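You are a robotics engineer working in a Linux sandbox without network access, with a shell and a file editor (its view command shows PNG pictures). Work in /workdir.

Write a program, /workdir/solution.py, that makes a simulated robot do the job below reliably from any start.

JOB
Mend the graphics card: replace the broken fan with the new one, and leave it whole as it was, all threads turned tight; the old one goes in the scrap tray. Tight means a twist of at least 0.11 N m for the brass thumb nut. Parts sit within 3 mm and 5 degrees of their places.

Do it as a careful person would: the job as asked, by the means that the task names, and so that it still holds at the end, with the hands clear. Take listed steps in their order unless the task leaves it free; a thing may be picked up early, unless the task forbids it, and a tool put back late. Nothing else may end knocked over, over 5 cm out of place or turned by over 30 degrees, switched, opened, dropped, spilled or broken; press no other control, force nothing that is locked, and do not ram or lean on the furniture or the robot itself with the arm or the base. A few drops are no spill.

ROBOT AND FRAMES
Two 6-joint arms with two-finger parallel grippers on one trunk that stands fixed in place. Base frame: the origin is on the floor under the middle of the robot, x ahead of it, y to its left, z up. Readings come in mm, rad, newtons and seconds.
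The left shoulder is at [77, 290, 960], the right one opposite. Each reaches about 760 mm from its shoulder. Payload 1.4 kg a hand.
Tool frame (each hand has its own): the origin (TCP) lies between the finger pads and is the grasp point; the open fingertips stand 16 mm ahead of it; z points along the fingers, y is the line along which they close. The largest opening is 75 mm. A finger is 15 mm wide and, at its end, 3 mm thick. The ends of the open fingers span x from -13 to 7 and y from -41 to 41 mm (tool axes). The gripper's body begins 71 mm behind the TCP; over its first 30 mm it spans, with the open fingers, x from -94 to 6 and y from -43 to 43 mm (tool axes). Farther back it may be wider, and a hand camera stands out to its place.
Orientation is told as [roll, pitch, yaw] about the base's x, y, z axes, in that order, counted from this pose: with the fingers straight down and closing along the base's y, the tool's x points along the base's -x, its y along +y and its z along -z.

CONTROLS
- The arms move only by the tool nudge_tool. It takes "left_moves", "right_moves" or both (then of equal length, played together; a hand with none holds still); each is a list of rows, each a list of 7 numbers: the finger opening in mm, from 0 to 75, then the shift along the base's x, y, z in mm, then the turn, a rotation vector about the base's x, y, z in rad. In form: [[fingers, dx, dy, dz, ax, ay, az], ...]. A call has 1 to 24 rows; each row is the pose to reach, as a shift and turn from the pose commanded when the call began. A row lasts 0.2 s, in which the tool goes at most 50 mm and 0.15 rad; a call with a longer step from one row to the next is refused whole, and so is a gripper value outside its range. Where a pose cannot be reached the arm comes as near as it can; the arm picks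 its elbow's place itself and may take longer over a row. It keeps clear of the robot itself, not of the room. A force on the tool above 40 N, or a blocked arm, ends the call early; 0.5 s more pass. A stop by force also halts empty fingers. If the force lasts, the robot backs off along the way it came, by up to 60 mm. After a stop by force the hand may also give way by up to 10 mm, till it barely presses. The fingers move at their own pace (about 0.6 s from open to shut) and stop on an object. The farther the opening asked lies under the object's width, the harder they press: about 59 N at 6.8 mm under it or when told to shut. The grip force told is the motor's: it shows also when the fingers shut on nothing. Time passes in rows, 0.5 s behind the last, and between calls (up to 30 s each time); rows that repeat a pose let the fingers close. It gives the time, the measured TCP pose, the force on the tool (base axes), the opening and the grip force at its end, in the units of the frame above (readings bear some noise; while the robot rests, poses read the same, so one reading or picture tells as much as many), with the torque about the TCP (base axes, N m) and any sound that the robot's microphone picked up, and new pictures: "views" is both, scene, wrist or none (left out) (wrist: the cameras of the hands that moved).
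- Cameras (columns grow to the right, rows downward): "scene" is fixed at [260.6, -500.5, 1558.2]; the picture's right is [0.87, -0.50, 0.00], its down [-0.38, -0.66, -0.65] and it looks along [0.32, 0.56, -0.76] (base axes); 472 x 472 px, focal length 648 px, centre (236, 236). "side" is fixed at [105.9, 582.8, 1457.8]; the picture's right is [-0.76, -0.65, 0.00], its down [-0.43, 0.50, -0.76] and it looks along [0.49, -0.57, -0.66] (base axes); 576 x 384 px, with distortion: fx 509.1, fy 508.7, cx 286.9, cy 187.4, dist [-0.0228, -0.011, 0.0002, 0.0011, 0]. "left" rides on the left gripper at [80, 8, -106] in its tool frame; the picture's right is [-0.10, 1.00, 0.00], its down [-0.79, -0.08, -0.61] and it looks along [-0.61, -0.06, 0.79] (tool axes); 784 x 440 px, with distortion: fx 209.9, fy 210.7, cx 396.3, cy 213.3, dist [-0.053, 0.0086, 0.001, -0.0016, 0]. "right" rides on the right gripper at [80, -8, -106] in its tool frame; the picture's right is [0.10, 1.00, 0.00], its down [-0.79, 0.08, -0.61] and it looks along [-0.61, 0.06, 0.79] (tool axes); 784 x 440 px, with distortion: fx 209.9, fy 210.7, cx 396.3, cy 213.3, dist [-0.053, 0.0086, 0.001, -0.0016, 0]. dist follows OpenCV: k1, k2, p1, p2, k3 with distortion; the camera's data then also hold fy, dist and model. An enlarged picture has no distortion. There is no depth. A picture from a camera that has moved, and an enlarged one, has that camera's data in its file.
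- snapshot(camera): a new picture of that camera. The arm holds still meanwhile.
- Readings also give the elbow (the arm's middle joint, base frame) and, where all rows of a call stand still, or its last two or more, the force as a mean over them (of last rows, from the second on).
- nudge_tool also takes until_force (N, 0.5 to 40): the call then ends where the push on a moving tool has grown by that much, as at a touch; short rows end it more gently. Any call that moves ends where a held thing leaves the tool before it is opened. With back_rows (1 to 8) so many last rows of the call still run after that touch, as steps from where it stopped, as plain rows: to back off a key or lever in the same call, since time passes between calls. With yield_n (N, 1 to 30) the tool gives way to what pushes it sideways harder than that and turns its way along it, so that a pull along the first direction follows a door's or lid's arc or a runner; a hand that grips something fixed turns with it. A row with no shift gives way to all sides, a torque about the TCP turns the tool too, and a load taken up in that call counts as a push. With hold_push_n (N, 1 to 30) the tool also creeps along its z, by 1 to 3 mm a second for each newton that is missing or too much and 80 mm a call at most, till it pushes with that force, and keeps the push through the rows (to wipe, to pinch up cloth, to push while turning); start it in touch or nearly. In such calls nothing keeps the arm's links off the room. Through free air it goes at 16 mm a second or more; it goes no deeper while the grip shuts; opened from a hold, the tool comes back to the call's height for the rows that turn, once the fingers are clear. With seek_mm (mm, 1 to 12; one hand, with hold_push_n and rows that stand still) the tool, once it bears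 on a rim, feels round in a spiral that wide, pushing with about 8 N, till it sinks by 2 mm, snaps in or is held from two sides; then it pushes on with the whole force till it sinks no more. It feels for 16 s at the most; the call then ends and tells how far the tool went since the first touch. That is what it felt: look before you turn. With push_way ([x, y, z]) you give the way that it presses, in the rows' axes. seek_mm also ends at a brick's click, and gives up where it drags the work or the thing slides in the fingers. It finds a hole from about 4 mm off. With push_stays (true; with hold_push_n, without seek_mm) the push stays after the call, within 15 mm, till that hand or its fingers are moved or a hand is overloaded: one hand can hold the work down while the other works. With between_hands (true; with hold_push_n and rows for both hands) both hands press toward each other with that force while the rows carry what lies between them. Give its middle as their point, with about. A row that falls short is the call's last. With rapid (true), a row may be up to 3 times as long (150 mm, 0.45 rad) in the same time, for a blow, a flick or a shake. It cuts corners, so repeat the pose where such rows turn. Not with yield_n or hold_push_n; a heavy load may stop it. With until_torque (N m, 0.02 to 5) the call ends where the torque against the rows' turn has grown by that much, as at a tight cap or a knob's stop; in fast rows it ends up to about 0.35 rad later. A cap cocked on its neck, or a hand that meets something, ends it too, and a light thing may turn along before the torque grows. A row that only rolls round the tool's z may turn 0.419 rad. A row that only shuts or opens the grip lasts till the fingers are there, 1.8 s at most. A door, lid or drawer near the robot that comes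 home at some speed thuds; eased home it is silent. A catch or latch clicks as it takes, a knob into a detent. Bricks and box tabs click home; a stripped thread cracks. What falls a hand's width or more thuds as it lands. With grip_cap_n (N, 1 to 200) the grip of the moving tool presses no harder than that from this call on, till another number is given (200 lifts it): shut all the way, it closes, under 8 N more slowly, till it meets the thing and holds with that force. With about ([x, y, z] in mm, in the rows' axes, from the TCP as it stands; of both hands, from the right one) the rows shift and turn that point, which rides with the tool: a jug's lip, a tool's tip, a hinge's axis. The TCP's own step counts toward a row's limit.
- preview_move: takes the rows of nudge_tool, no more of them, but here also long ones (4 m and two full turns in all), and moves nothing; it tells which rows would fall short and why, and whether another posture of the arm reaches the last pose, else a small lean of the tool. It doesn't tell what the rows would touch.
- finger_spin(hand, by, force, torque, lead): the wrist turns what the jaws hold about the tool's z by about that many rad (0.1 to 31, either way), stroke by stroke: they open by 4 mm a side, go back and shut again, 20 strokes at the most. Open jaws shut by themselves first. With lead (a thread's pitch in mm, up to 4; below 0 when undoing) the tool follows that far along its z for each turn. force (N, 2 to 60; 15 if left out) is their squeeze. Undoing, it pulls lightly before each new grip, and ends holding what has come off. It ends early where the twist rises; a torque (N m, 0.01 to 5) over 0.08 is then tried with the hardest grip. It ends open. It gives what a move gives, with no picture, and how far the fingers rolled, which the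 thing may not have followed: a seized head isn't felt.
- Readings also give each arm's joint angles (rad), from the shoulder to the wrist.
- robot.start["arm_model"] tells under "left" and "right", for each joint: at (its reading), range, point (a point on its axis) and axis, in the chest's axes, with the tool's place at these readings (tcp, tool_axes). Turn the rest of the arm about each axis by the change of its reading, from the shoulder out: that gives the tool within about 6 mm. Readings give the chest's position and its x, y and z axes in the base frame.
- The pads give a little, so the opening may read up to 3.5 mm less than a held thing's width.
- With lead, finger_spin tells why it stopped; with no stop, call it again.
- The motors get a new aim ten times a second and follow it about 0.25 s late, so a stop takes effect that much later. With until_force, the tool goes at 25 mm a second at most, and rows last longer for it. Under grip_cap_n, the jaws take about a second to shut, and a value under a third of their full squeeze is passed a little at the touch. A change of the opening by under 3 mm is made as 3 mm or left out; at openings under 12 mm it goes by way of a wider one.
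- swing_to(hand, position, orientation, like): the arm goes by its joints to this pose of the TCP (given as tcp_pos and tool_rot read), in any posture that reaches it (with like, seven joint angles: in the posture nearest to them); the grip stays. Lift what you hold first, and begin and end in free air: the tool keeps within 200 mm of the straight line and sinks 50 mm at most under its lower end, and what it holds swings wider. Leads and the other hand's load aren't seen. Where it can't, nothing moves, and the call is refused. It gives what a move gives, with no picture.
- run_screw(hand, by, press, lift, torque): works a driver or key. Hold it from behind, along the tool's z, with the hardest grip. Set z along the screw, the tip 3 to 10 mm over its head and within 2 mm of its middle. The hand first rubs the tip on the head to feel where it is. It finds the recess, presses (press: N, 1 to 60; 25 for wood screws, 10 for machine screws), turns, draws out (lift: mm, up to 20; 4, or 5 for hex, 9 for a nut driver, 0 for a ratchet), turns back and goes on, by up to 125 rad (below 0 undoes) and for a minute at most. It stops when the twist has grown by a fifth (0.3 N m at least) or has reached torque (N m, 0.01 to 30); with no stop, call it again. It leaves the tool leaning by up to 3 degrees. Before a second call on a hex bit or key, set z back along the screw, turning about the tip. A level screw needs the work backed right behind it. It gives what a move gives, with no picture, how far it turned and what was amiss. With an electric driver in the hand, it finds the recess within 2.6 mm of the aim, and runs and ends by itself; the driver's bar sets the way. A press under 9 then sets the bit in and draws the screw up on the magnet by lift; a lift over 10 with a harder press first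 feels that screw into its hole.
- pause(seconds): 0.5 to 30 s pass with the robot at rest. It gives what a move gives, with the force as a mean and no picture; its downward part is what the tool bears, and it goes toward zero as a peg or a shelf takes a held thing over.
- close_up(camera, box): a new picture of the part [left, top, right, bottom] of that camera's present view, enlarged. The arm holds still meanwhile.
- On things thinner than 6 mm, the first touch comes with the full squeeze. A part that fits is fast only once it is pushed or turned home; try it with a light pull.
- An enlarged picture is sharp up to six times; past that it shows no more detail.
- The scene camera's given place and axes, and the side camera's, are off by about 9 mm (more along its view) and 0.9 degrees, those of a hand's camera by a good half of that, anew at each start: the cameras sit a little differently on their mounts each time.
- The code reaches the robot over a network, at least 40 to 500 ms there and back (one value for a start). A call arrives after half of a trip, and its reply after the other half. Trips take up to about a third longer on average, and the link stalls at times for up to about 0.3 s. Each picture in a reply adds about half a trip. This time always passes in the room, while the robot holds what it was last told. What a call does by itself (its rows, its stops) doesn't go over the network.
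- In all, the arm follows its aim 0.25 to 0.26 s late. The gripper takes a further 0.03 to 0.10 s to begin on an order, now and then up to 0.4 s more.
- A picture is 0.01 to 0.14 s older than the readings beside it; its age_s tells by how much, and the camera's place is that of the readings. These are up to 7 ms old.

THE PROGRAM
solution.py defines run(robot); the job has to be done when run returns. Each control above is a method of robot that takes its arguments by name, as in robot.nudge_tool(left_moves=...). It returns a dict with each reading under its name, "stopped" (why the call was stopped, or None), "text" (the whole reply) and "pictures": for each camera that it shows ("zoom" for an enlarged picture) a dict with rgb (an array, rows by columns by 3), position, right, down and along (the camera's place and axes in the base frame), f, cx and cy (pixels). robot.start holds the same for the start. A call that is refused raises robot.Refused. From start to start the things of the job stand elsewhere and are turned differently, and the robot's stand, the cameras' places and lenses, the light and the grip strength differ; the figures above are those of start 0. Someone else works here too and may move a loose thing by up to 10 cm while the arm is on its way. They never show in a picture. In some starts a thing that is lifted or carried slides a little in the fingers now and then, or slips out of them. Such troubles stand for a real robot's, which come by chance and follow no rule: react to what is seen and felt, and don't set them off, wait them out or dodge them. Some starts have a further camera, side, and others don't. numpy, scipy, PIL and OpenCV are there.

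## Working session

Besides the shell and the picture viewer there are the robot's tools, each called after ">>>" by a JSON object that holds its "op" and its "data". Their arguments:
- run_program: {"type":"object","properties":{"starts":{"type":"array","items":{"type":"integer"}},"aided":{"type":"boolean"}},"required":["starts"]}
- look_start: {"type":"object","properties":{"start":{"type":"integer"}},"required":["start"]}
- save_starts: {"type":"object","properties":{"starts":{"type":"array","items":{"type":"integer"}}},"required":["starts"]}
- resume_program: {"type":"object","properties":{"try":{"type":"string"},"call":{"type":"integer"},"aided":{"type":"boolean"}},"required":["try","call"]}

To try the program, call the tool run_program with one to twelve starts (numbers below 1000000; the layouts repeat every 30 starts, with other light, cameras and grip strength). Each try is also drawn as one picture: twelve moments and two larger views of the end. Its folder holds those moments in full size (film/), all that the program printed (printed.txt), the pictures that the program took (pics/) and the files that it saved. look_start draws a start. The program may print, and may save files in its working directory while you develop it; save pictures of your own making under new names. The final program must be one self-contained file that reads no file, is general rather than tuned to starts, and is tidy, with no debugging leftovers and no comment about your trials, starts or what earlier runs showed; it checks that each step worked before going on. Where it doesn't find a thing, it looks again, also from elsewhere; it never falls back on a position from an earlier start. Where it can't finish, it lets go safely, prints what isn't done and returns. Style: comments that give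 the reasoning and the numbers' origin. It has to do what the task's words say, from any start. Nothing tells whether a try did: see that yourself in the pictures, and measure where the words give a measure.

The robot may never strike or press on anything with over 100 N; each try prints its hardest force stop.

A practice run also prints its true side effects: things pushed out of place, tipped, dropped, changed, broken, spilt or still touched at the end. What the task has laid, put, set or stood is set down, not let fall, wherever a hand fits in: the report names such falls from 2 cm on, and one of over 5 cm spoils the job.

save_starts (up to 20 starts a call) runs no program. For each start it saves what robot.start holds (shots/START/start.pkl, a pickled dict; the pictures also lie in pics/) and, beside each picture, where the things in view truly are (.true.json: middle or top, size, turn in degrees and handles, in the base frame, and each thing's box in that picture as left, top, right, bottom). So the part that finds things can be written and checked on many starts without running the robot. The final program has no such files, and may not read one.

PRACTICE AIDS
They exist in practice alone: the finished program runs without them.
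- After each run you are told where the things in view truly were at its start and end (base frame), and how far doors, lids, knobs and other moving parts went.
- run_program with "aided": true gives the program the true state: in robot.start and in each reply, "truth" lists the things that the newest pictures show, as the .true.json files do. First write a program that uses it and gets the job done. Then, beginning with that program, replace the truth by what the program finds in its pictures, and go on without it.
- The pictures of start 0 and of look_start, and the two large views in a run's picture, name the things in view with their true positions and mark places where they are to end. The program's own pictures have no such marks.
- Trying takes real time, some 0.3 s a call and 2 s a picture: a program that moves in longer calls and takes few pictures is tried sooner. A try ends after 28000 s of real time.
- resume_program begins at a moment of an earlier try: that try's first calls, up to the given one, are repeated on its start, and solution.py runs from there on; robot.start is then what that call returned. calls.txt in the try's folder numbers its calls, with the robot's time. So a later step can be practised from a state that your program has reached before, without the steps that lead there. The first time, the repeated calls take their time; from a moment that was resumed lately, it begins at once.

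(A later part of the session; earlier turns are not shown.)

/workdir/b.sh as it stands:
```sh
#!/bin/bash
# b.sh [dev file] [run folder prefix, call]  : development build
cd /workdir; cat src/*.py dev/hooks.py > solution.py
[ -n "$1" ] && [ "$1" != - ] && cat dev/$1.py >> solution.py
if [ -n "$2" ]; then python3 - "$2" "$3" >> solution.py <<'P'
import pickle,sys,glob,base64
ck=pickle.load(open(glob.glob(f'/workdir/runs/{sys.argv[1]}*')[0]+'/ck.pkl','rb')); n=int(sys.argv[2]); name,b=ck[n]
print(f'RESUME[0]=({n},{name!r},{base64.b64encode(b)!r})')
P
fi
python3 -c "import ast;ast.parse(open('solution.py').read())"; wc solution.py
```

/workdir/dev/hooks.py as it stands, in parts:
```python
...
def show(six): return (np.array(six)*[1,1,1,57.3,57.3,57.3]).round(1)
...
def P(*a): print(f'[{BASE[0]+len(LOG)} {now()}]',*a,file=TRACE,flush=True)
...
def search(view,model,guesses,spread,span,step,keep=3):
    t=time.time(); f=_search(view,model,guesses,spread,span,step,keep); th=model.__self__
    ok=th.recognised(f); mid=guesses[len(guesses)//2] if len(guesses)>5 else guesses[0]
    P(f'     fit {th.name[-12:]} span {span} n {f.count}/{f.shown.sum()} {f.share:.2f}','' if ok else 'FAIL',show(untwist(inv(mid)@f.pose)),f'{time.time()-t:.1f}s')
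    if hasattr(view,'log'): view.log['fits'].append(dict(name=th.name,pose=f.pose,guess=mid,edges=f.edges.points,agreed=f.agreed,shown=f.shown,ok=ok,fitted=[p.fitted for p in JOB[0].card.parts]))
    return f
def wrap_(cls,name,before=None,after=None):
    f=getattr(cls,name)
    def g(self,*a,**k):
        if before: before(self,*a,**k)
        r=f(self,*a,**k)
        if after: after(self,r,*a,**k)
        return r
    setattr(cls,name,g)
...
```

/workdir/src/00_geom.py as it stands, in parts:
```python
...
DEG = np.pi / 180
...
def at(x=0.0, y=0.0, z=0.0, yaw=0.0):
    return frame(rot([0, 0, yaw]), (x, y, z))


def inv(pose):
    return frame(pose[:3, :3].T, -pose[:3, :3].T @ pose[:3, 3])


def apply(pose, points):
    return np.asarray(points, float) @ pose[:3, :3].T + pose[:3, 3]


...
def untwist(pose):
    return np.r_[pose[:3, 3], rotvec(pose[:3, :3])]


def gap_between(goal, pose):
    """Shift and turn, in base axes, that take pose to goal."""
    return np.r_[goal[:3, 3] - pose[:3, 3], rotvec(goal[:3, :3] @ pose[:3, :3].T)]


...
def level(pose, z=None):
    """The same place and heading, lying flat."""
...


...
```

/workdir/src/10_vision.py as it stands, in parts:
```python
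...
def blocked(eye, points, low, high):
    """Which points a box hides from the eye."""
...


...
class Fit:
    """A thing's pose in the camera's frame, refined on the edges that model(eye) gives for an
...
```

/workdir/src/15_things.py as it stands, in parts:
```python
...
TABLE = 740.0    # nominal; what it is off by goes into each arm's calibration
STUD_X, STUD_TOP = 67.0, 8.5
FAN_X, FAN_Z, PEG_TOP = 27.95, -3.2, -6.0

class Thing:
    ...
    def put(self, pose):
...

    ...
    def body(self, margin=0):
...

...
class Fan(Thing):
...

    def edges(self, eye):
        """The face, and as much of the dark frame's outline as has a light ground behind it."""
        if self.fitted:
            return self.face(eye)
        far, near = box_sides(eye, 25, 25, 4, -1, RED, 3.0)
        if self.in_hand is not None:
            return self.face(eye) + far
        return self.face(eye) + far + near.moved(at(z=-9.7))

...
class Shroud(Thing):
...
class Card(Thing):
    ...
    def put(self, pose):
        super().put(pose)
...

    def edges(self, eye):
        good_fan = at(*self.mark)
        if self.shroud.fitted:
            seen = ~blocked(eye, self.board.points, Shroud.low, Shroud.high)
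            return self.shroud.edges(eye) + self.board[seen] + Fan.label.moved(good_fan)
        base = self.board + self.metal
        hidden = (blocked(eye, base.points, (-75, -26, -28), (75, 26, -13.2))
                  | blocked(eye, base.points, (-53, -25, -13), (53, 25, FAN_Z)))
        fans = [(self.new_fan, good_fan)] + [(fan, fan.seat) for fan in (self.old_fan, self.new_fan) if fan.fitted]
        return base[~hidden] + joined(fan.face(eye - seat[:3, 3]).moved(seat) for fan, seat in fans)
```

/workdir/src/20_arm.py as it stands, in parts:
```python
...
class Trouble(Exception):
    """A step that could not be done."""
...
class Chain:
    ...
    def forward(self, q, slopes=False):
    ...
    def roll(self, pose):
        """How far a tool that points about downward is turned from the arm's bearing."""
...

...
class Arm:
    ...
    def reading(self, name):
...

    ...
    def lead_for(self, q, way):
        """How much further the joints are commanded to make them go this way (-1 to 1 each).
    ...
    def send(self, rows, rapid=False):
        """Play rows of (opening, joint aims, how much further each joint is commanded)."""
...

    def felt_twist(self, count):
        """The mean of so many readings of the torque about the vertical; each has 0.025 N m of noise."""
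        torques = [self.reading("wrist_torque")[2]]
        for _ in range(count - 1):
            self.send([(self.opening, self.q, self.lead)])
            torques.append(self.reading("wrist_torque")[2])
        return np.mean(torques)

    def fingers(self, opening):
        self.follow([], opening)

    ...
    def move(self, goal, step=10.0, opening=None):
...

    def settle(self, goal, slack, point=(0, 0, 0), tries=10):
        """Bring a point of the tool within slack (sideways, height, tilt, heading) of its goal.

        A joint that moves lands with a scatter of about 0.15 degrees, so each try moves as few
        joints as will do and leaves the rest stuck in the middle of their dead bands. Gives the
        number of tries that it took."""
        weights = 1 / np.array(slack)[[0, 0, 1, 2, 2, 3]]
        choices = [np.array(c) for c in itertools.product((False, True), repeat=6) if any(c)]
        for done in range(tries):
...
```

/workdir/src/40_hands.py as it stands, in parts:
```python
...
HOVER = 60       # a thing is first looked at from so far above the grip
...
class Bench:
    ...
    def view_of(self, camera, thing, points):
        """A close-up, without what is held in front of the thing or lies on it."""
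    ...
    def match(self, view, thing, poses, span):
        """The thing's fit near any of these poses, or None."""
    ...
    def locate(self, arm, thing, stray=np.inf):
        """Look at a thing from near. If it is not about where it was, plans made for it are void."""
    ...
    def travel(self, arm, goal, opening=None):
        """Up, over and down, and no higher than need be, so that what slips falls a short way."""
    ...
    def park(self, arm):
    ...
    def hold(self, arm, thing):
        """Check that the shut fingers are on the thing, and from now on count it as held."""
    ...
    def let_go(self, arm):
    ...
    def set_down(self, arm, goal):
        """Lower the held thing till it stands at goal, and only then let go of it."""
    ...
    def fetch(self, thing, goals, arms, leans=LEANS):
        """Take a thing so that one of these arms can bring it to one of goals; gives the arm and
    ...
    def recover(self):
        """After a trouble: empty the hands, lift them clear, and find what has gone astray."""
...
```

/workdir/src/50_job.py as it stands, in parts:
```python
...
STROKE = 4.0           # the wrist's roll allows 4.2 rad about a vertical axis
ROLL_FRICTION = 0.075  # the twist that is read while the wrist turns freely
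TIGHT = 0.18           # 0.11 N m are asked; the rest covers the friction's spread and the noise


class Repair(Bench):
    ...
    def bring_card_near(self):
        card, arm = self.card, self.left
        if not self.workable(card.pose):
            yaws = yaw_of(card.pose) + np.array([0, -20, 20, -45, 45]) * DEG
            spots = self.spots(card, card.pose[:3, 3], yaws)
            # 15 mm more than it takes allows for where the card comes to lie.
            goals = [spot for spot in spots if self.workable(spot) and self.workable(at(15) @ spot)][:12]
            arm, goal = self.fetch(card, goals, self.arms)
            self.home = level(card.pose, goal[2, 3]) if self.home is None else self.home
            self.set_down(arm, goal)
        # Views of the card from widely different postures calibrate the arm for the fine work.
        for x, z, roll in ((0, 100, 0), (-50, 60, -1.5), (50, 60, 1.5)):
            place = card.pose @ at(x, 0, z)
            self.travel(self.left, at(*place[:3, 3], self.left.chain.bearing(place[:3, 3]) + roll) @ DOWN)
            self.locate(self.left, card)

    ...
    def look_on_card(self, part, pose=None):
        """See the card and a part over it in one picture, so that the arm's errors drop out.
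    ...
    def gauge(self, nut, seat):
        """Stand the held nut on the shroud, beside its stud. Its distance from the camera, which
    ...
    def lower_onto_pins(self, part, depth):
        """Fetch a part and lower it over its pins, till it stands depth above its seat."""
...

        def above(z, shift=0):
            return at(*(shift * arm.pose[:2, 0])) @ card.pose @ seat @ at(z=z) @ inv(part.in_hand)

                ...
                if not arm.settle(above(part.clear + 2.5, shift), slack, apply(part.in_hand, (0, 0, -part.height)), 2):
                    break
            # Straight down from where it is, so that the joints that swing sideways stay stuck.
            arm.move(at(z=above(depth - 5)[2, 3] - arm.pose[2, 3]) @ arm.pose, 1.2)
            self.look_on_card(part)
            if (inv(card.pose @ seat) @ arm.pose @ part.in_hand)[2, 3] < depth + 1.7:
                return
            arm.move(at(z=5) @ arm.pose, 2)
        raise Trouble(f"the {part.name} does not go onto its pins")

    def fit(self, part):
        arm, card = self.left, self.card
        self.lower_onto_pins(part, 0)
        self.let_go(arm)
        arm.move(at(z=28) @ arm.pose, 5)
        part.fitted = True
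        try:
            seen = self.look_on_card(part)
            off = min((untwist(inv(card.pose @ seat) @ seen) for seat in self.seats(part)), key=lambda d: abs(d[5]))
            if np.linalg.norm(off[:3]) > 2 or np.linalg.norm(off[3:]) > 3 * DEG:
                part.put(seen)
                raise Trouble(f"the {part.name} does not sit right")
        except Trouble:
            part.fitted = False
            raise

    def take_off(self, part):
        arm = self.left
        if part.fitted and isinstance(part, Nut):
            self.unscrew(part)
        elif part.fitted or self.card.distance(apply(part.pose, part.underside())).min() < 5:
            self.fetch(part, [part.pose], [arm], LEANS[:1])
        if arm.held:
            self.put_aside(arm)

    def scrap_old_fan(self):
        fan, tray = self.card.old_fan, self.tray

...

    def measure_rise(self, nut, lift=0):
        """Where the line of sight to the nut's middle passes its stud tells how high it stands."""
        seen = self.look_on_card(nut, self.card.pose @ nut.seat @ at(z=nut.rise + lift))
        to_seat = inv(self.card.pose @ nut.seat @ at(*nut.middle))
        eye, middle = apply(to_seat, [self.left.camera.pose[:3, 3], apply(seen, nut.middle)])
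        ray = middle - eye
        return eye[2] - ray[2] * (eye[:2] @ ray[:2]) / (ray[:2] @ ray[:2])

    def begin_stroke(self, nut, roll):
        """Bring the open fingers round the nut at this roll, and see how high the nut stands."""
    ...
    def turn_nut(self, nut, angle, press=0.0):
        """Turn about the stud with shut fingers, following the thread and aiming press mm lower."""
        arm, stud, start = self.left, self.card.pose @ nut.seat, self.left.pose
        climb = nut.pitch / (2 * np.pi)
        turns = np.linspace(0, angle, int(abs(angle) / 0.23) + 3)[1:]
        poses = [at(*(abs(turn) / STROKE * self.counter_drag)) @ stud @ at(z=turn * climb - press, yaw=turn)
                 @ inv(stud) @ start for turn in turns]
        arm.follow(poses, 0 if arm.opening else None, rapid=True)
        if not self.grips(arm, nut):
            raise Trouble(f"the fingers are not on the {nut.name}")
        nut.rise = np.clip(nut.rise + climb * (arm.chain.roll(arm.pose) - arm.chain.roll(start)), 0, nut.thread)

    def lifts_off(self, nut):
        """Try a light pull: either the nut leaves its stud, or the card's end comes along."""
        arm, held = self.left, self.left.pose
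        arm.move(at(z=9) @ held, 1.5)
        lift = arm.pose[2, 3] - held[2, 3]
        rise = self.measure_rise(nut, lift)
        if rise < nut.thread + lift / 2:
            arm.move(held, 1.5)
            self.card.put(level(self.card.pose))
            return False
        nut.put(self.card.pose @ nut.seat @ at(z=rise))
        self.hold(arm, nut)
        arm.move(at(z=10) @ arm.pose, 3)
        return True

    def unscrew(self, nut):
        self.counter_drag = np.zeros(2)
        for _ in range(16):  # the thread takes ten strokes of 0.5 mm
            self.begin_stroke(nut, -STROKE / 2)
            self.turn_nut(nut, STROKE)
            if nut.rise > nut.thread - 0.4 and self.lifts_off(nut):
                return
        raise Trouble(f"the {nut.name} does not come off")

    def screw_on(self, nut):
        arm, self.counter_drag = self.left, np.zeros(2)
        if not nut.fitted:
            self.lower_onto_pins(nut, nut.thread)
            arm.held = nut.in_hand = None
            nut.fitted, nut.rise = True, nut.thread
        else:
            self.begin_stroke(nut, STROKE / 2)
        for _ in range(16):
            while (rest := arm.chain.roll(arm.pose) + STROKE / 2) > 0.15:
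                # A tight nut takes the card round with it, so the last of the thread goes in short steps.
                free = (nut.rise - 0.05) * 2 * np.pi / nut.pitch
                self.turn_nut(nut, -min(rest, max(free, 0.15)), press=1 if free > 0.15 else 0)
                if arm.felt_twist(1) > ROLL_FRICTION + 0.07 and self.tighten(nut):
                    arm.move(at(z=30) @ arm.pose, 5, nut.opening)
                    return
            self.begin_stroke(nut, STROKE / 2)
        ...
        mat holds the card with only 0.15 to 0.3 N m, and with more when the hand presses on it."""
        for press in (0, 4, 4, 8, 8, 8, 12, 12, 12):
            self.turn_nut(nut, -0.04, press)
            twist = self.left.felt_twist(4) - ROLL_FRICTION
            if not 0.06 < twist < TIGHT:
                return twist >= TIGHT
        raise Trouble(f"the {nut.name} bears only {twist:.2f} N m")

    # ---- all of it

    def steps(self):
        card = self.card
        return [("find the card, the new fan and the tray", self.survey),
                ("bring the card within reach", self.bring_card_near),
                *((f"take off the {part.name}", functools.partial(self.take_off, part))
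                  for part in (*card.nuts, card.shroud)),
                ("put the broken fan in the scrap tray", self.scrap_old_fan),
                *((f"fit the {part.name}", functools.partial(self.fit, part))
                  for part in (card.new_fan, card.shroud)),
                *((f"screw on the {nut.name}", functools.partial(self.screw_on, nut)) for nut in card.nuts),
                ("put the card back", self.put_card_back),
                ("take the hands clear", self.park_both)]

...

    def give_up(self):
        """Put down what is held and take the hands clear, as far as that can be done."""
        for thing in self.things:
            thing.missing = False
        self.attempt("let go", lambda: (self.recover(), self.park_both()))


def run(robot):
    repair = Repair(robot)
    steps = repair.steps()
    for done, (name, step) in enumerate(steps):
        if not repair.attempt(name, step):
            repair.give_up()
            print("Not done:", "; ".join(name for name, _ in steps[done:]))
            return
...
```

View /workdir/runs/020_start0/film.png

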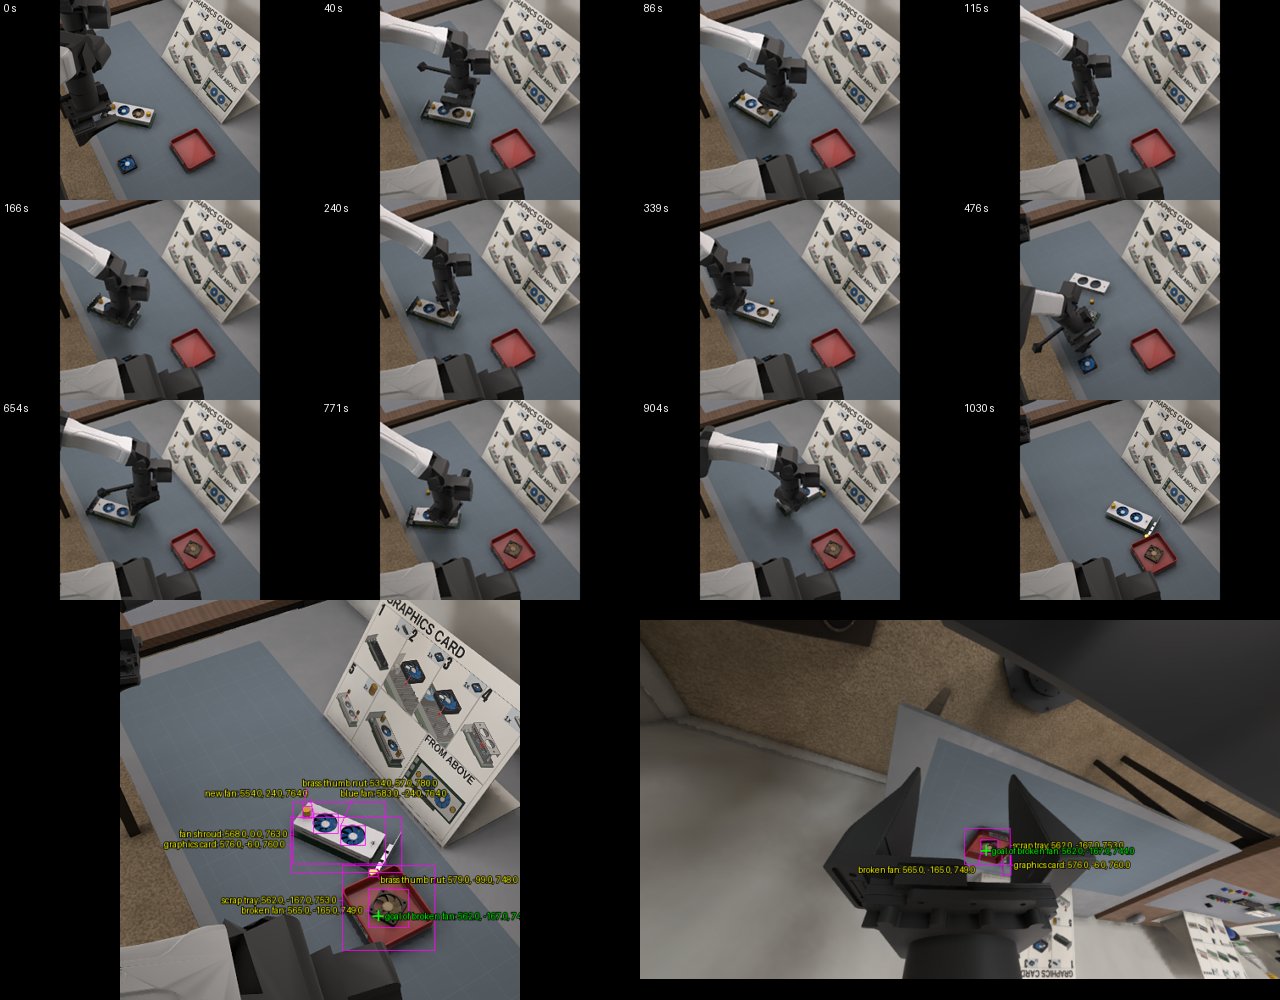

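```bash
cd /workdir; cp -r src src_c5; python3 - <<'P'
import re
def sub(f,a,b,cnt=1):
    s=open(f).read(); assert s.count(a)>=1,(f,a); open(f,'w').write(s.replace(a,b,cnt))
def between(f,a,b,new):
    s=open(f).read(); i=s.index(a); j=s.index(b,i) if b else len(s); open(f,'w').write(s[:i]+new+s[j:])
A='src/20_arm.py'; J='src/50_job.py'; T='src/15_things.py'; H='src/40_hands.py'
between(A,'    def felt_twist','    def fingers','')
between(A,'    def settle',None,'''    def slopes(self, point):
        """How a point of the tool shifts, and the tool turns, with each joint."""
        pose, slopes = self.chain.forward(self.q, True)
        slopes[:3] += np.cross(slopes[3:].T, pose[:3, :3] @ point).T
        return slopes

    def slant(self, point):
        """How far a point of the tool goes in x and y for each mm that the shoulder lifts it."""
        way = self.slopes(point)[:3, 1]
        return way[:2] / way[2]

    def dip(self, depth):
        """Lower the tool by the shoulder alone. Joints that start one after the other make it
        stray by 1 to 3 mm; this way is slanted, but known exactly."""
        step = np.array([0, -depth / self.slopes((0, 0, 0))[2, 1], 0, 0, 0, 0])
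        aims = np.linspace(self.q, self.q + step, int(depth / 1.2) + 2)
        self.send([(self.opening, aim, self.lead_for(aim, np.sign(aim - self.q))) for aim in aims])

    def touch_down(self):
        """Go down in short steps till the tool no longer follows."""
        for _ in range(40):
            before = self.pose
            self.move(at(z=-8) @ before, 2.5)
            if self.pose[2, 3] > before[2, 3] - 3:
                return

    def settle(self, goal, slack, point=(0, 0, 0), tries=10, slant=(0, 0)):
        """Bring a point of the tool within slack (sideways, height, tilt, heading) of its goal,
        where sideways counts from the line of this slant. Gives the number of tries that it took.

        A joint that moves lands with a scatter of about 0.15 degrees, so each try moves as few
        joints as will do and leaves the rest stuck in the middle of their dead bands."""
        weights = np.eye(6)
        weights[:2, 2] -= slant
        weights /= np.array(slack)[[0, 0, 1, 2, 2, 3], None]
        choices = [np.array(c) for c in itertools.product((False, True), repeat=6) if any(c)]
        for done in range(tries):
            miss = weights @ gap_between(goal @ at(*point), self.pose @ at(*point))
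            if abs(miss).max() < 1:
                return done
            slopes = weights @ self.slopes(point)
            best, step = np.inf, None
            for moved in choices:
                part = np.linalg.lstsq(slopes[:, moved], miss, rcond=None)[0]
                cost = (np.sum((miss - slopes[:, moved] @ part) ** 2)
                        + np.sum((slopes[:, moved] * 0.07 * DEG) ** 2))
                if cost < best:
                    best, step = cost, np.zeros(6)
                    step[moved] = part
            way = np.sign(step)
            step *= min(1, 2.5 * DEG / abs(step).max())
            aim = self.q + step + abs(way) * (way * self.PLAY - self.play)
            lead = self.lead_for(aim, 0.9 * way)
            self.send([(self.opening, aim, np.where(way * (self.lead - lead) > 0, self.lead, lead))])
        return tries
''')
sub(T,'''STUD_X, STUD_TOP = 67.0, 8.5
FAN_X, FAN_Z, PEG_TOP = 27.95, -3.2, -6.0''','''STUD_X, STUD_TOP = 67.0, 8.0
FAN_X, FAN_Z, PEG_TOP = 27.95, -3.2, -5.5''')
between(T,'''    def edges(self, eye):
        good_fan''','''        base = self.board''','''    def round_shroud(self, eye):
        """What shows of the card itself while its shroud is on."""
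        seen = ~blocked(eye, self.board.points, Shroud.low, Shroud.high)
        return self.board[seen] + Fan.label.moved(at(*self.mark))

    def edges(self, eye):
        if self.shroud.fitted:
            return self.shroud.edges(eye).moved(self.shroud.seat) + self.round_shroud(eye)
''')
sub(T,'fans = [(self.new_fan, good_fan)]','fans = [(self.new_fan, at(*self.mark))]')

sub(J,'''TIGHT = 0.18           # 0.11 N m are asked; the rest covers the friction's spread and the noise
''','''TIGHT = 0.175          # 0.11 N m are asked; the rest covers the readings' noise of 0.025 N m
STEP = 0.15            # once a nut is seated, a turn this long adds about 0.055 N m
PRESS = 10             # aiming so much too low presses with about 6 N, and the mat holds the card
''')
sub(J,'''            arm, goal = self.fetch(card, goals, self.arms)
            self.home = level(card.pose, goal[2, 3]) if self.home is None else self.home
            self.set_down(arm, goal)
''','''            if self.home is None:
                self.home = level(card.pose, TABLE + card.height)
            self.set_down(*self.fetch(card, goals, self.arms))
''')
between(J,'''        def above(z, shift=0)''','''        raise Trouble(f"the {part.name} does not go onto''','''        def above(z):
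            return card.pose @ seat @ at(z=z) @ inv(part.in_hand)

        if isinstance(part, Nut):
            self.gauge(part, seat)
        self.travel(arm, above(part.clear + 16))
        self.look_on_card(part)
        taken = part.in_hand
        arm.move(above(part.clear + 6), 6)
        for shift in ((0, 0), (0, 0), (1, 0), (-1, 0), (0, 1), (0, -1)):
            for _ in range(8):
                self.look_on_card(part)
                slid = untwist(inv(taken) @ part.in_hand)
                if np.linalg.norm(slid[3:5]) > 6 * DEG or (not part.period and np.linalg.norm(slid[:3]) > 2):
                    raise Trouble(f"the {part.name} has slid in the fingers")
                # It starts 2.5 mm up the slanted way that passes through the pins' tips.
                bottom = apply(part.in_hand, (0, 0, -part.height))
                slant = arm.slant(bottom)
                start = at(*(2.5 * slant + arm.pose[:2, :2] @ shift)) @ above(part.clear + 2.5)
                if not arm.settle(start, slack, bottom, 2, slant):
                    break
            arm.dip(6)
            arm.move(above(depth - 5), 1.5)
            self.look_on_card(part)
            if (inv(card.pose @ seat) @ arm.pose @ part.in_hand)[2, 3] < depth + 1.7:
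                return
            arm.move(at(z=5) @ arm.pose, 2)
''')
sub(J,'''            part.fitted = False
            raise

''','''            part.fitted = False
            raise

    def note_shroud_seat(self):
        """The shroud has a millimetre of play on its studs, and from now on the studs are found
        mostly by its outline. So see where it has come to lie on the board."""
        card, shroud = self.card, self.card.shroud
        self.locate(self.left, card)
        view = self.view_of(self.left.camera, card, apply(card.pose, card.body(5)))
        top = Fit(view, shroud.edges, inv(view.pose) @ card.pose, (3, 3, 3, 0.03, 0.03, 0.03), (3, 2, 2))
        board = Fit(view, card.round_shroud, top.pose, (0.6, 0.6, 0.01, 1e-4, 1e-4, 0.5 * DEG), (5, 4, 3, 2, 2))
        shroud.seat = inv(board.pose) @ top.pose

''')
sub(J,'''    def measure_rise(self, nut, lift=0):''','''    def measure_rise(self, nut):''')
sub(J,'at(z=nut.rise + lift))','at(z=nut.rise))')
sub(J,'''        nut.rise = np.clip(nut.rise + climb * (arm.chain.roll(arm.pose) - arm.chain.roll(start)), 0, nut.thread)
''','''        nut.rise = np.clip(nut.rise + climb * (arm.chain.roll(arm.pose) - arm.chain.roll(start)), 0, nut.thread + 0.4)
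''')
between(J,'    def lifts_off','    # ---- all of it','''    def lifts_off(self, nut):
        """Try a light pull: either the nut leaves its stud, or the card's end comes along."""
        arm, card = self.left, self.card
        self.measure_rise(nut)
        held, stud, pull = arm.pose, card.pose @ nut.seat, 0
        for _ in range(3):  # the card's weight holds the soft arm back by up to 7 mm
            lift = arm.pose[2, 3] - held[2, 3]
            if lift < 9:
                pull += 12 - lift
                arm.move(at(z=pull) @ held, 1.5)
        view = self.view_of(arm.camera, card, apply(card.pose, card.body(12)))
        fit = self.match(view, card, [card.pose, at(z=5) @ card.pose], 7.5)
        if not fit or (view.pose @ fit.pose @ nut.seat)[2, 3] > stud[2, 3] + 4:
            arm.move(at(z=-3) @ held, 1.5)
            return False
        nut.put(arm.pose @ inv(held) @ stud @ at(z=nut.thread))
        self.hold(arm, nut)
        arm.move(at(z=10) @ arm.pose, 3)
        return True

    def unscrew(self, nut):
        self.counter_drag = np.zeros(2)
        for _ in range(16):  # the thread takes ten strokes of 0.5 mm
            self.begin_stroke(nut, -STROKE / 2)
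            if nut.rise < 0.2:
                self.turn_nut(nut, 6 * STEP, PRESS)
            self.turn_nut(nut, STROKE / 2 - self.left.chain.roll(self.left.pose))
            if nut.rise > nut.thread + 0.2 and self.lifts_off(nut):
                return
        raise Trouble(f"the {nut.name} does not come off")

    def stroke_makes_tight(self, nut):
        """Screw the nut on as far as the wrist goes, unless it comes tight before that.

        A long turn would strip a tight nut or take the card round with it, so the last of the
        thread goes in short steps, and the twist is read after each."""
        arm, twists = self.left, []
        while (rest := arm.chain.roll(arm.pose) + STROKE / 2) > STEP:
            free = (nut.rise - 0.05) * 2 * np.pi / nut.pitch
            if free > STEP:
                self.turn_nut(nut, -min(rest, free), press=1)
                continue
            self.turn_nut(nut, -STEP, PRESS)
            twists.append(arm.reading("wrist_torque")[2] - ROLL_FRICTION)
            # Where the card slips first, the mean of five readings is sure with less to spare.
            if sum(twists[-2:]) / 2 > TIGHT or sum(twists[-5:]) / 5 > TIGHT - 0.035:
                return True
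            if sum(twist > 0.07 for twist in twists) > 10:
                raise Trouble(f"the {nut.name} bears only {np.mean(twists[-5:]):.2f} N m")
        return False

    def screw_on(self, nut):
        arm, self.counter_drag = self.left, np.zeros(2)
        if nut.fitted:
            self.begin_stroke(nut, STROKE / 2)
        else:
            self.lower_onto_pins(nut, nut.thread)
            arm.held = nut.in_hand = None
            nut.fitted, nut.rise = True, nut.thread
        for _ in range(16):
            if self.stroke_makes_tight(nut):
                arm.move(at(z=30) @ arm.pose, 5, nut.opening)
                return
            self.begin_stroke(nut, STROKE / 2)
        raise Trouble(f"the {nut.name} does not come tight")

''')
sub(J,'''                *((f"screw on the''','''                ("see how the shroud sits", self.note_shroud_seat),
                *((f"screw on the''')
between(J,'    def give_up','\n\ndef run','''    def give_up(self):
        """Put down what is held and take the hands clear, as far as that can be done."""
        for thing in self.things:
            thing.missing = False
        with contextlib.suppress(Trouble):
            self.recover()
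        for arm in self.arms:
            with contextlib.suppress(Trouble):
                if arm.held:  # no free spot took it, so it stays on whatever lies below
                    arm.touch_down()
                    self.let_go(arm)
                    arm.move(at(z=HOVER) @ arm.pose)
                self.park(arm)
''')
K='dev/hooks.py'
s=open(K).read(); s=re.sub(r"wrap_\(Arm,'felt_twist'.*\n","wrap_(Repair,'note_shroud_seat',after=lambda s,r:P('  shroud seat',show(untwist(s.card.shroud.seat))))\nwrap_(Repair,'lifts_off',after=lambda s,r,n:P('  lifts_off',r))\nwrap_(Arm,'dip',before=lambda s,d:setattr(s,'p0',s.pose),after=lambda s,r,d:P('   dip',show(gap_between(s.pose,s.p0)),'slant',s.slant((0,0,20))))\n",s); open(K,'w').write(s)
P
./b.sh -; grep -n "STUD_TOP\|PEG_TOP" src/*.py
```

```text
 1793 10896 88951 solution.py
src/15_things.py:9:STUD_X, STUD_TOP = 67.0, 8.0
src/15_things.py:10:FAN_X, FAN_Z, PEG_TOP = 27.95, -3.2, -5.5
src/15_things.py:72:    clear = PEG_TOP - FAN_Z + 10   # so far above its seat it is just off its pins
src/15_things.py:109:    clear = STUD_TOP + 2.4
src/15_things.py:131:    clear, leeway = STUD_TOP, 0.003
```

>>> {"op": "run_program", "data": {"starts": [0,5,7,3], "aided": true}}

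```text
start 0: the program ran to its end; ended at 1228 s after 646 calls; force stops 1, the hardest at 40 N; side effects: none; picture: runs/021_start0/film.png
truly, at the start (base frame, mm): graphics card middle [445.0, 84.0, 760.0], turned -44.0 degrees; blue fan middle [433.0, 99.0, 764.0], turned -44.0 degrees; new fan middle [358.0, -89.0, 745.0], turned -90.0 degrees; fan shroud middle [453.0, 80.0, 763.0], turned -44.0 degrees; brass thumb nut middle [405.0, 126.0, 780.0], turned -44.0 degrees; brass thumb nut middle [502.0, 33.0, 780.0], turned -44.0 degrees; broken fan middle [474.0, 60.0, 764.0], turned -44.0 degrees; scrap tray top [570.0, -150.0, 744.0], turned -90.0 degrees; scrap tray middle [570.0, -150.0, 753.0], turned -90.0 degrees
truly, at the end (base frame, mm): graphics card middle [452.0, 80.0, 760.0], turned -43.0 degrees; blue fan middle [440.0, 96.0, 764.0], turned -43.0 degrees; new fan middle [481.0, 57.0, 764.0], turned -133.0 degrees; fan shroud middle [460.0, 77.0, 763.0], turned -44.0 degrees; brass thumb nut middle [412.0, 122.0, 780.0], turned -128.0 degrees; brass thumb nut middle [510.0, 31.0, 780.0], turned -126.0 degrees; broken fan middle [573.0, -151.0, 749.0], turned -60.0 degrees; scrap tray top [570.0, -150.0, 744.0], turned -90.0 degrees; scrap tray middle [570.0, -150.0, 753.0], turned -90.0 degrees
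Trying to put the broken fan in the scrap tray: the broken fan is not where it was.
Trying to screw on the thumb nut by the bracket: the thumb nut by the bracket does not go onto its pins.
Trying to put the card back: the left arm stopped: stopped in row 4 (left hand): the force on the tool passed its limit at 40 N (the readings are from after the stop); the commanded pose is now the measured one.
The fan is replaced, both nuts are tight, and the broken fan is in the scrap tray.
calls 646 sim 1228.0 real 1882

start 5: the program ran to its end; ended at 1111 s after 603 calls; force stops 0; side effects: none; picture: runs/021_start5/film.png
truly, at the start (base frame, mm): graphics card middle [555.0, 151.0, 760.0], turned -131.0 degrees; blue fan middle [570.0, 163.0, 764.0], turned -131.0 degrees; new fan middle [525.0, -223.0, 745.0], turned 167.0 degrees; fan shroud middle [552.0, 142.0, 763.0], turned -131.0 degrees; brass thumb nut middle [595.0, 193.0, 780.0], turned -131.0 degrees; brass thumb nut middle [508.0, 91.0, 780.0], turned -131.0 degrees; broken fan middle [534.0, 121.0, 764.0], turned -131.0 degrees; scrap tray top [670.0, -150.0, 744.0], turned -90.0 degrees; scrap tray middle [670.0, -150.0, 753.0], turned -90.0 degrees
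truly, at the end (base frame, mm): graphics card middle [537.0, 139.0, 760.0], turned -132.0 degrees; blue fan middle [552.0, 151.0, 764.0], turned -132.0 degrees; new fan middle [514.0, 109.0, 764.0], turned -132.0 degrees; fan shroud middle [534.0, 131.0, 763.0], turned -133.0 degrees; brass thumb nut middle [578.0, 180.0, 780.0], turned 158.0 degrees; brass thumb nut middle [488.0, 81.0, 780.0], turned -171.0 degrees; broken fan middle [673.0, -149.0, 749.0], turned 179.0 degrees; scrap tray top [670.0, -150.0, 744.0], turned -90.0 degrees
Trying to fit the shroud: the shroud is not seen clearly on the card.
Trying to screw on the thumb nut by the bracket: the thumb nut by the bracket is not where it was.
The fan is replaced, both nuts are tight, and the broken fan is in the scrap tray.
calls 603 sim 1110.7 real 1618

start 7: the program ran to its end; ended at 1228 s after 560 calls; force stops 0; side effects: none; picture: runs/021_start7/film.png
truly, at the start (base frame, mm): graphics card middle [496.0, 115.0, 760.0], turned -70.0 degrees; blue fan middle [492.0, 134.0, 764.0], turned -70.0 degrees; new fan middle [327.0, 146.0, 745.0], turned 122.0 degrees; fan shroud middle [502.0, 108.0, 763.0], turned -70.0 degrees; brass thumb nut middle [478.0, 171.0, 780.0], turned -70.0 degrees; brass thumb nut middle [525.0, 45.0, 780.0], turned -70.0 degrees; broken fan middle [511.0, 82.0, 764.0], turned -70.0 degrees; scrap tray top [374.0, -131.0, 744.0], turned 13.0 degrees; scrap tray middle [374.0, -131.0, 753.0], turned 13.0 degrees; leaflet middle [731.0, 196.0, 873.0], turned -84.0 degrees
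truly, at the end (base frame, mm): graphics card middle [505.0, 123.0, 760.0], turned -68.0 degrees; blue fan middle [501.0, 142.0, 764.0], turned -68.0 degrees; new fan middle [522.0, 90.0, 764.0], turned 112.0 degrees; fan shroud middle [512.0, 116.0, 763.0], turned -69.0 degrees; brass thumb nut middle [486.0, 178.0, 780.0], turned -140.0 degrees; brass thumb nut middle [536.0, 54.0, 780.0], turned -130.0 degrees; broken fan middle [377.0, -133.0, 749.0], turned -59.0 degrees; scrap tray top [374.0, -131.0, 744.0], turned 13.0 degrees; scrap tray middle [374.0, -131.0, 753.0], turned 13.0 degrees
Trying to put the broken fan in the scrap tray: the left arm stopped: stopped in row 11 (left hand): the held thing left the tool; the commanded pose is now the measured one.
Trying to put the broken fan in the scrap tray: the broken fan is not where it was.
Trying to put the broken fan in the scrap tray: the broken fan is not where it was.
Trying to put the broken fan in the scrap tray: the broken fan is not where it was.
The fan is replaced, both nuts are tight, and the broken fan is in the scrap tray.
calls 560 sim 1227.9 real 1768

start 3: the program ran to its end; ended at 1025 s after 441 calls; force stops 0; side effects: none; picture: runs/021_start3/film.png
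truly, at the start (base frame, mm): graphics card middle [416.0, 100.0, 760.0], turned -112.0 degrees; blue fan middle [425.0, 117.0, 764.0], turned -112.0 degrees; new fan middle [490.0, -119.0, 745.0], turned -160.0 degrees; fan shroud middle [415.0, 91.0, 763.0], turned -112.0 degrees; brass thumb nut middle [440.0, 153.0, 780.0], turned -112.0 degrees; brass thumb nut middle [390.0, 29.0, 780.0], turned -112.0 degrees; broken fan middle [405.0, 65.0, 764.0], turned -112.0 degrees; scrap tray top [630.0, -22.0, 744.0], turned -41.0 degrees; scrap tray middle [630.0, -22.0, 753.0], turned -41.0 degrees; leaflet middle [620.0, 385.0, 873.0], turned -60.0 degrees
truly, at the end (base frame, mm): graphics card middle [410.0, 97.0, 760.0], turned -114.0 degrees; blue fan middle [420.0, 113.0, 764.0], turned -114.0 degrees; new fan middle [398.0, 63.0, 764.0], turned -114.0 degrees; fan shroud middle [409.0, 88.0, 763.0], turned -114.0 degrees; brass thumb nut middle [436.0, 150.0, 780.0], turned -146.0 degrees; brass thumb nut middle [382.0, 27.0, 780.0], turned 170.0 degrees; broken fan middle [633.0, -19.0, 749.0], turned -150.0 degrees; scrap tray top [630.0, -22.0, 744.0], turned -41.0 degrees; leaflet middle [620.0, 385.0, 873.0], turned -60.0 degrees
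The fan is replaced, both nuts are tight, and the broken fan is in the scrap tray.
calls 441 sim 1024.9 real 1462
```

```bash
cd /workdir; cat > st.py <<'P'
import sys,re,glob
for r in sorted(glob.glob(f'/workdir/runs/{sys.argv[1]}*')):
    L=open(r+'/trace.txt').read().split('\n'); print('==',r.split('/')[-1]); tw=[]; last=None; dip=None; looks=0
    for l in L:
        if 'CHECKPOINT' in l or 'TROUBLE' in l or 'rise ' in l and 'pred' in l:
            if tw: print('     Tz',' '.join(tw),'| Fz',fz); tw=[]
            if 'TROUBLE' in l: print(l[:130])
        if 'turned [-0.15' in l:
            m=re.search(r'roll (\S+) F \[.*, (\S+)\] T \[.*, (\S+)\]',l); tw.append(m[3][1:] if m[3][0]=='0' else m[3]); fz=m[2]+' roll '+m[1]
        m=re.search(r'\[(\d+) .*on card (.*?) \[(.*?)\]',l)
        if m:
            v=[float(x) for x in m[3].split()]; looks+=1
            if dip: print(f'   {m[1]} {m[2][-6:]} looks {looks} pre',last[:3],'dip',dip,'post',v[:3],'IN' if v[2]<(6.4 if m[2][-3:] in('end','ket') else 1.7) else 'miss'); dip=None; looks=0
            last=v
        m=re.search(r'dip \[(.*?)\]',l)
        if m: dip=[float(x) for x in m[1].split()][:3]
        if 'shroud seat' in l or 'lifts_off False' in l: print(l[:80])
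P
python3 st.py 021
```

```text
== 021_start0
[205 467.8] TROUBLE the broken fan is not where it was
   253 ew fan looks 4 pre [0.6, -0.0, 8.8] dip [-1.0, 0.6, -4.5] post [0.7, -0.0, 0.3] IN
   279 shroud looks 5 pre [1.4, 0.5, 13.4] dip [-1.8, 1.0, -5.3] post [0.9, -0.7, 0.4] IN
[284 593.7]   shroud seat [ 0.3 -0.3  0.   0.   0.  -0. ]
   312 's end looks 8 pre [0.5, 0.1, 9.1] dip [-1.4, 0.9, -3.5] post [0.7, -0.1, 4.3] IN
     Tz .05 .07 | Fz 2.3 roll -1.85
     Tz .07 .07 .07 .05 .18 .17 .23 .33 | Fz 4.3 roll 0.87
   418 racket looks 12 pre [0.9, 0.1, 9.6] dip [-1.7, 1.1, -3.9] post [-0.9, -0.2, 6.6] miss
   425 racket looks 3 pre [1.6, -0.0, 11.3] dip [-2.5, 1.7, -5.5] post [-0.4, -0.1, 6.6] miss
   430 racket looks 2 pre [0.7, -0.1, 9.5] dip [-1.5, 0.8, -4.1] post [-0.8, -0.0, 6.7] miss
   437 racket looks 3 pre [1.9, 0.2, 10.2] dip [-1.7, 1.0, -3.9] post [0.2, -0.2, 6.7] miss
   451 racket looks 5 pre [1.1, 0.7, 9.5] dip [-1.8, 1.0, -3.8] post [-0.4, 0.3, 6.8] miss
   459 racket looks 3 pre [2.3, -1.0, 11.2] dip [-2.1, 1.0, -4.9] post [-0.3, -1.1, 6.6] miss
[460 897.8] TROUBLE the thumb nut by the bracket does not go onto its pins
   496 racket looks 8 pre [1.5, 0.0, 9.7] dip [-1.4, 0.5, -2.9] post [0.4, -0.0, 7.5] miss
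   501 racket looks 2 pre [1.9, -0.4, 11.5] dip [-2.4, 1.3, -5.2] post [-0.1, -0.2, 7.6] miss
   508 racket looks 3 pre [0.8, -0.2, 10.3] dip [-1.0, 0.5, -4.1] post [-0.7, -0.2, 7.8] miss
   515 racket looks 3 pre [2.7, 0.1, 10.4] dip [-1.7, 1.0, -3.6] post [1.2, 0.1, 7.3] miss
   522 racket looks 3 pre [2.2, 1.1, 10.8] dip [-1.7, 1.0, -4.1] post [0.3, 0.7, 7.7] miss
   527 racket looks 2 pre [1.5, -0.8, 11.3] dip [-2.4, 1.3, -5.0] post [0.9, -1.7, 4.2] IN
     Tz .08 .07 .1 .08 .07 | Fz 7.5 roll -1.98
     Tz .04 .03 .04 .04 .07 .05 .03 .07 .08 .04 .08 .06 .06 .06 .05 .07 .05 .06 .08 .05 .08 .11 .14 .17 .22 .3 | Fz 8.5 roll -1.96
[623 1183.2] TROUBLE the left arm stopped: stopped in row 4 (left hand): the force on the tool passed its limit at 40 N (the readi
== 021_start3
   217 ew fan looks 5 pre [0.2, 0.3, 9.6] dip [-1.1, 0.9, -3.8] post [-0.3, 0.5, 0.2] IN
   242 shroud looks 5 pre [0.2, 1.2, 13.5] dip [-1.3, 1.0, -4.4] post [0.4, 0.5, 0.4] IN
[247 578.5]   shroud seat [ 0.5  0.7  0.   0.   0.  -0.1]
   273 's end looks 7 pre [0.8, 2.1, 11.7] dip [-1.7, 1.4, -5.3] post [0.3, 0.4, 4.0] IN
     Tz .06 .08 .06 .09 .05 .09 .04 .08 .07 .06 .07 | Fz 3.9 roll -1.95
     Tz .08 .08 .02 .05 .09 .08 .07 .07 .08 .07 .07 .13 .11 .17 .21 .26 .31 | Fz 1.2 roll -0.47
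   381 racket looks 7 pre [0.1, 1.1, 9.9] dip [-1.0, 0.4, -4.0] post [-0.0, 0.1, 4.7] IN
     Tz .07 .06 .09 .07 .07 .09 .07 .06 .05 | Fz 2.2 roll -1.9
     Tz .09 .04 .07 .08 .05 .07 .14 .21 .22 .36 | Fz 4.4 roll 0.57
== 021_start5
   250 ew fan looks 4 pre [-0.1, 0.9, 10.0] dip [-0.5, 1.2, -2.1] post [0.6, -0.2, 0.6] IN
[290 572.4] TROUBLE the shroud is not seen clearly on the card
   321 shroud looks 7 pre [-0.4, 1.5, 12.7] dip [-1.9, 0.2, -3.8] post [0.3, 0.1, 0.3] IN
[326 625.1]   shroud seat [0.3 0.6 0.  0.  0.  0.1]
   357 's end looks 9 pre [0.3, 1.5, 10.4] dip [-1.7, 0.0, -5.6] post [0.2, 0.2, 4.2] IN
     Tz .06 .08 .04 .04 .11 .08 .07 .11 .09 | Fz 3.5 roll -1.87
     Tz .08 .09 .12 .08 .06 .08 .08 .04 .08 .08 .09 .07 .13 .13 .2 .3 .39 | Fz 2.8 roll -0.49
[441 827.9] TROUBLE the thumb nut by the bracket is not where it was
   490 racket looks 7 pre [-0.3, 1.2, 9.2] dip [-2.2, -0.7, -5.3] post [0.9, -0.1, 4.5] IN
     Tz .07 .08 .06 .09 .05 .07 .08 | Fz 3.3 roll -1.86
     Tz .08 .11 .1 .1 .09 .07 .09 .07 .1 .1 .06 .08 .05 .09 .07 .09 .02 .07 .06 .09 .07 .13 .16 .19 .23 .3 | Fz 3.9 roll -1.75
== 021_start7
[192 491.1] TROUBLE the left arm stopped: stopped in row 11 (left hand): the held thing left the tool; the commanded pose is now t
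[218 526.6] TROUBLE the broken fan is not where it was
[228 539.9] TROUBLE the broken fan is not where it was
[244 564.0] TROUBLE the broken fan is not where it was
   322 ew fan looks 7 pre [0.5, 0.8, 9.8] dip [-1.9, 1.2, -5.4] post [0.1, 0.6, 0.6] IN
   343 shroud looks 5 pre [0.9, 1.2, 13.0] dip [-1.5, 0.8, -3.8] post [0.6, 0.2, -0.2] IN
[348 737.7]   shroud seat [-0.2  0.1  0.  -0.  -0.  -0.2]
   378 's end looks 8 pre [0.8, 0.1, 9.9] dip [-1.2, 0.5, -4.1] post [-0.1, 0.0, 4.7] IN
     Tz .09 .08 .09 .11 .09 .09 .11 | Fz 2.5 roll -1.86
     Tz .05 .05 .08 .06 .08 .08 .05 .07 .09 .1 .17 .27 .33 | Fz 4.4 roll 0.08
   480 racket looks 6 pre [-0.2, 0.5, 9.6] dip [-2.0, 0.5, -5.9] post [-0.2, -0.2, 4.6] IN
     Tz .09 .08 .06 .07 .03 .04 .09 .08 .09 .12 | Fz 4.0 roll -1.92
     Tz .17 .22 .33 | Fz 6.0 roll 1.56
```

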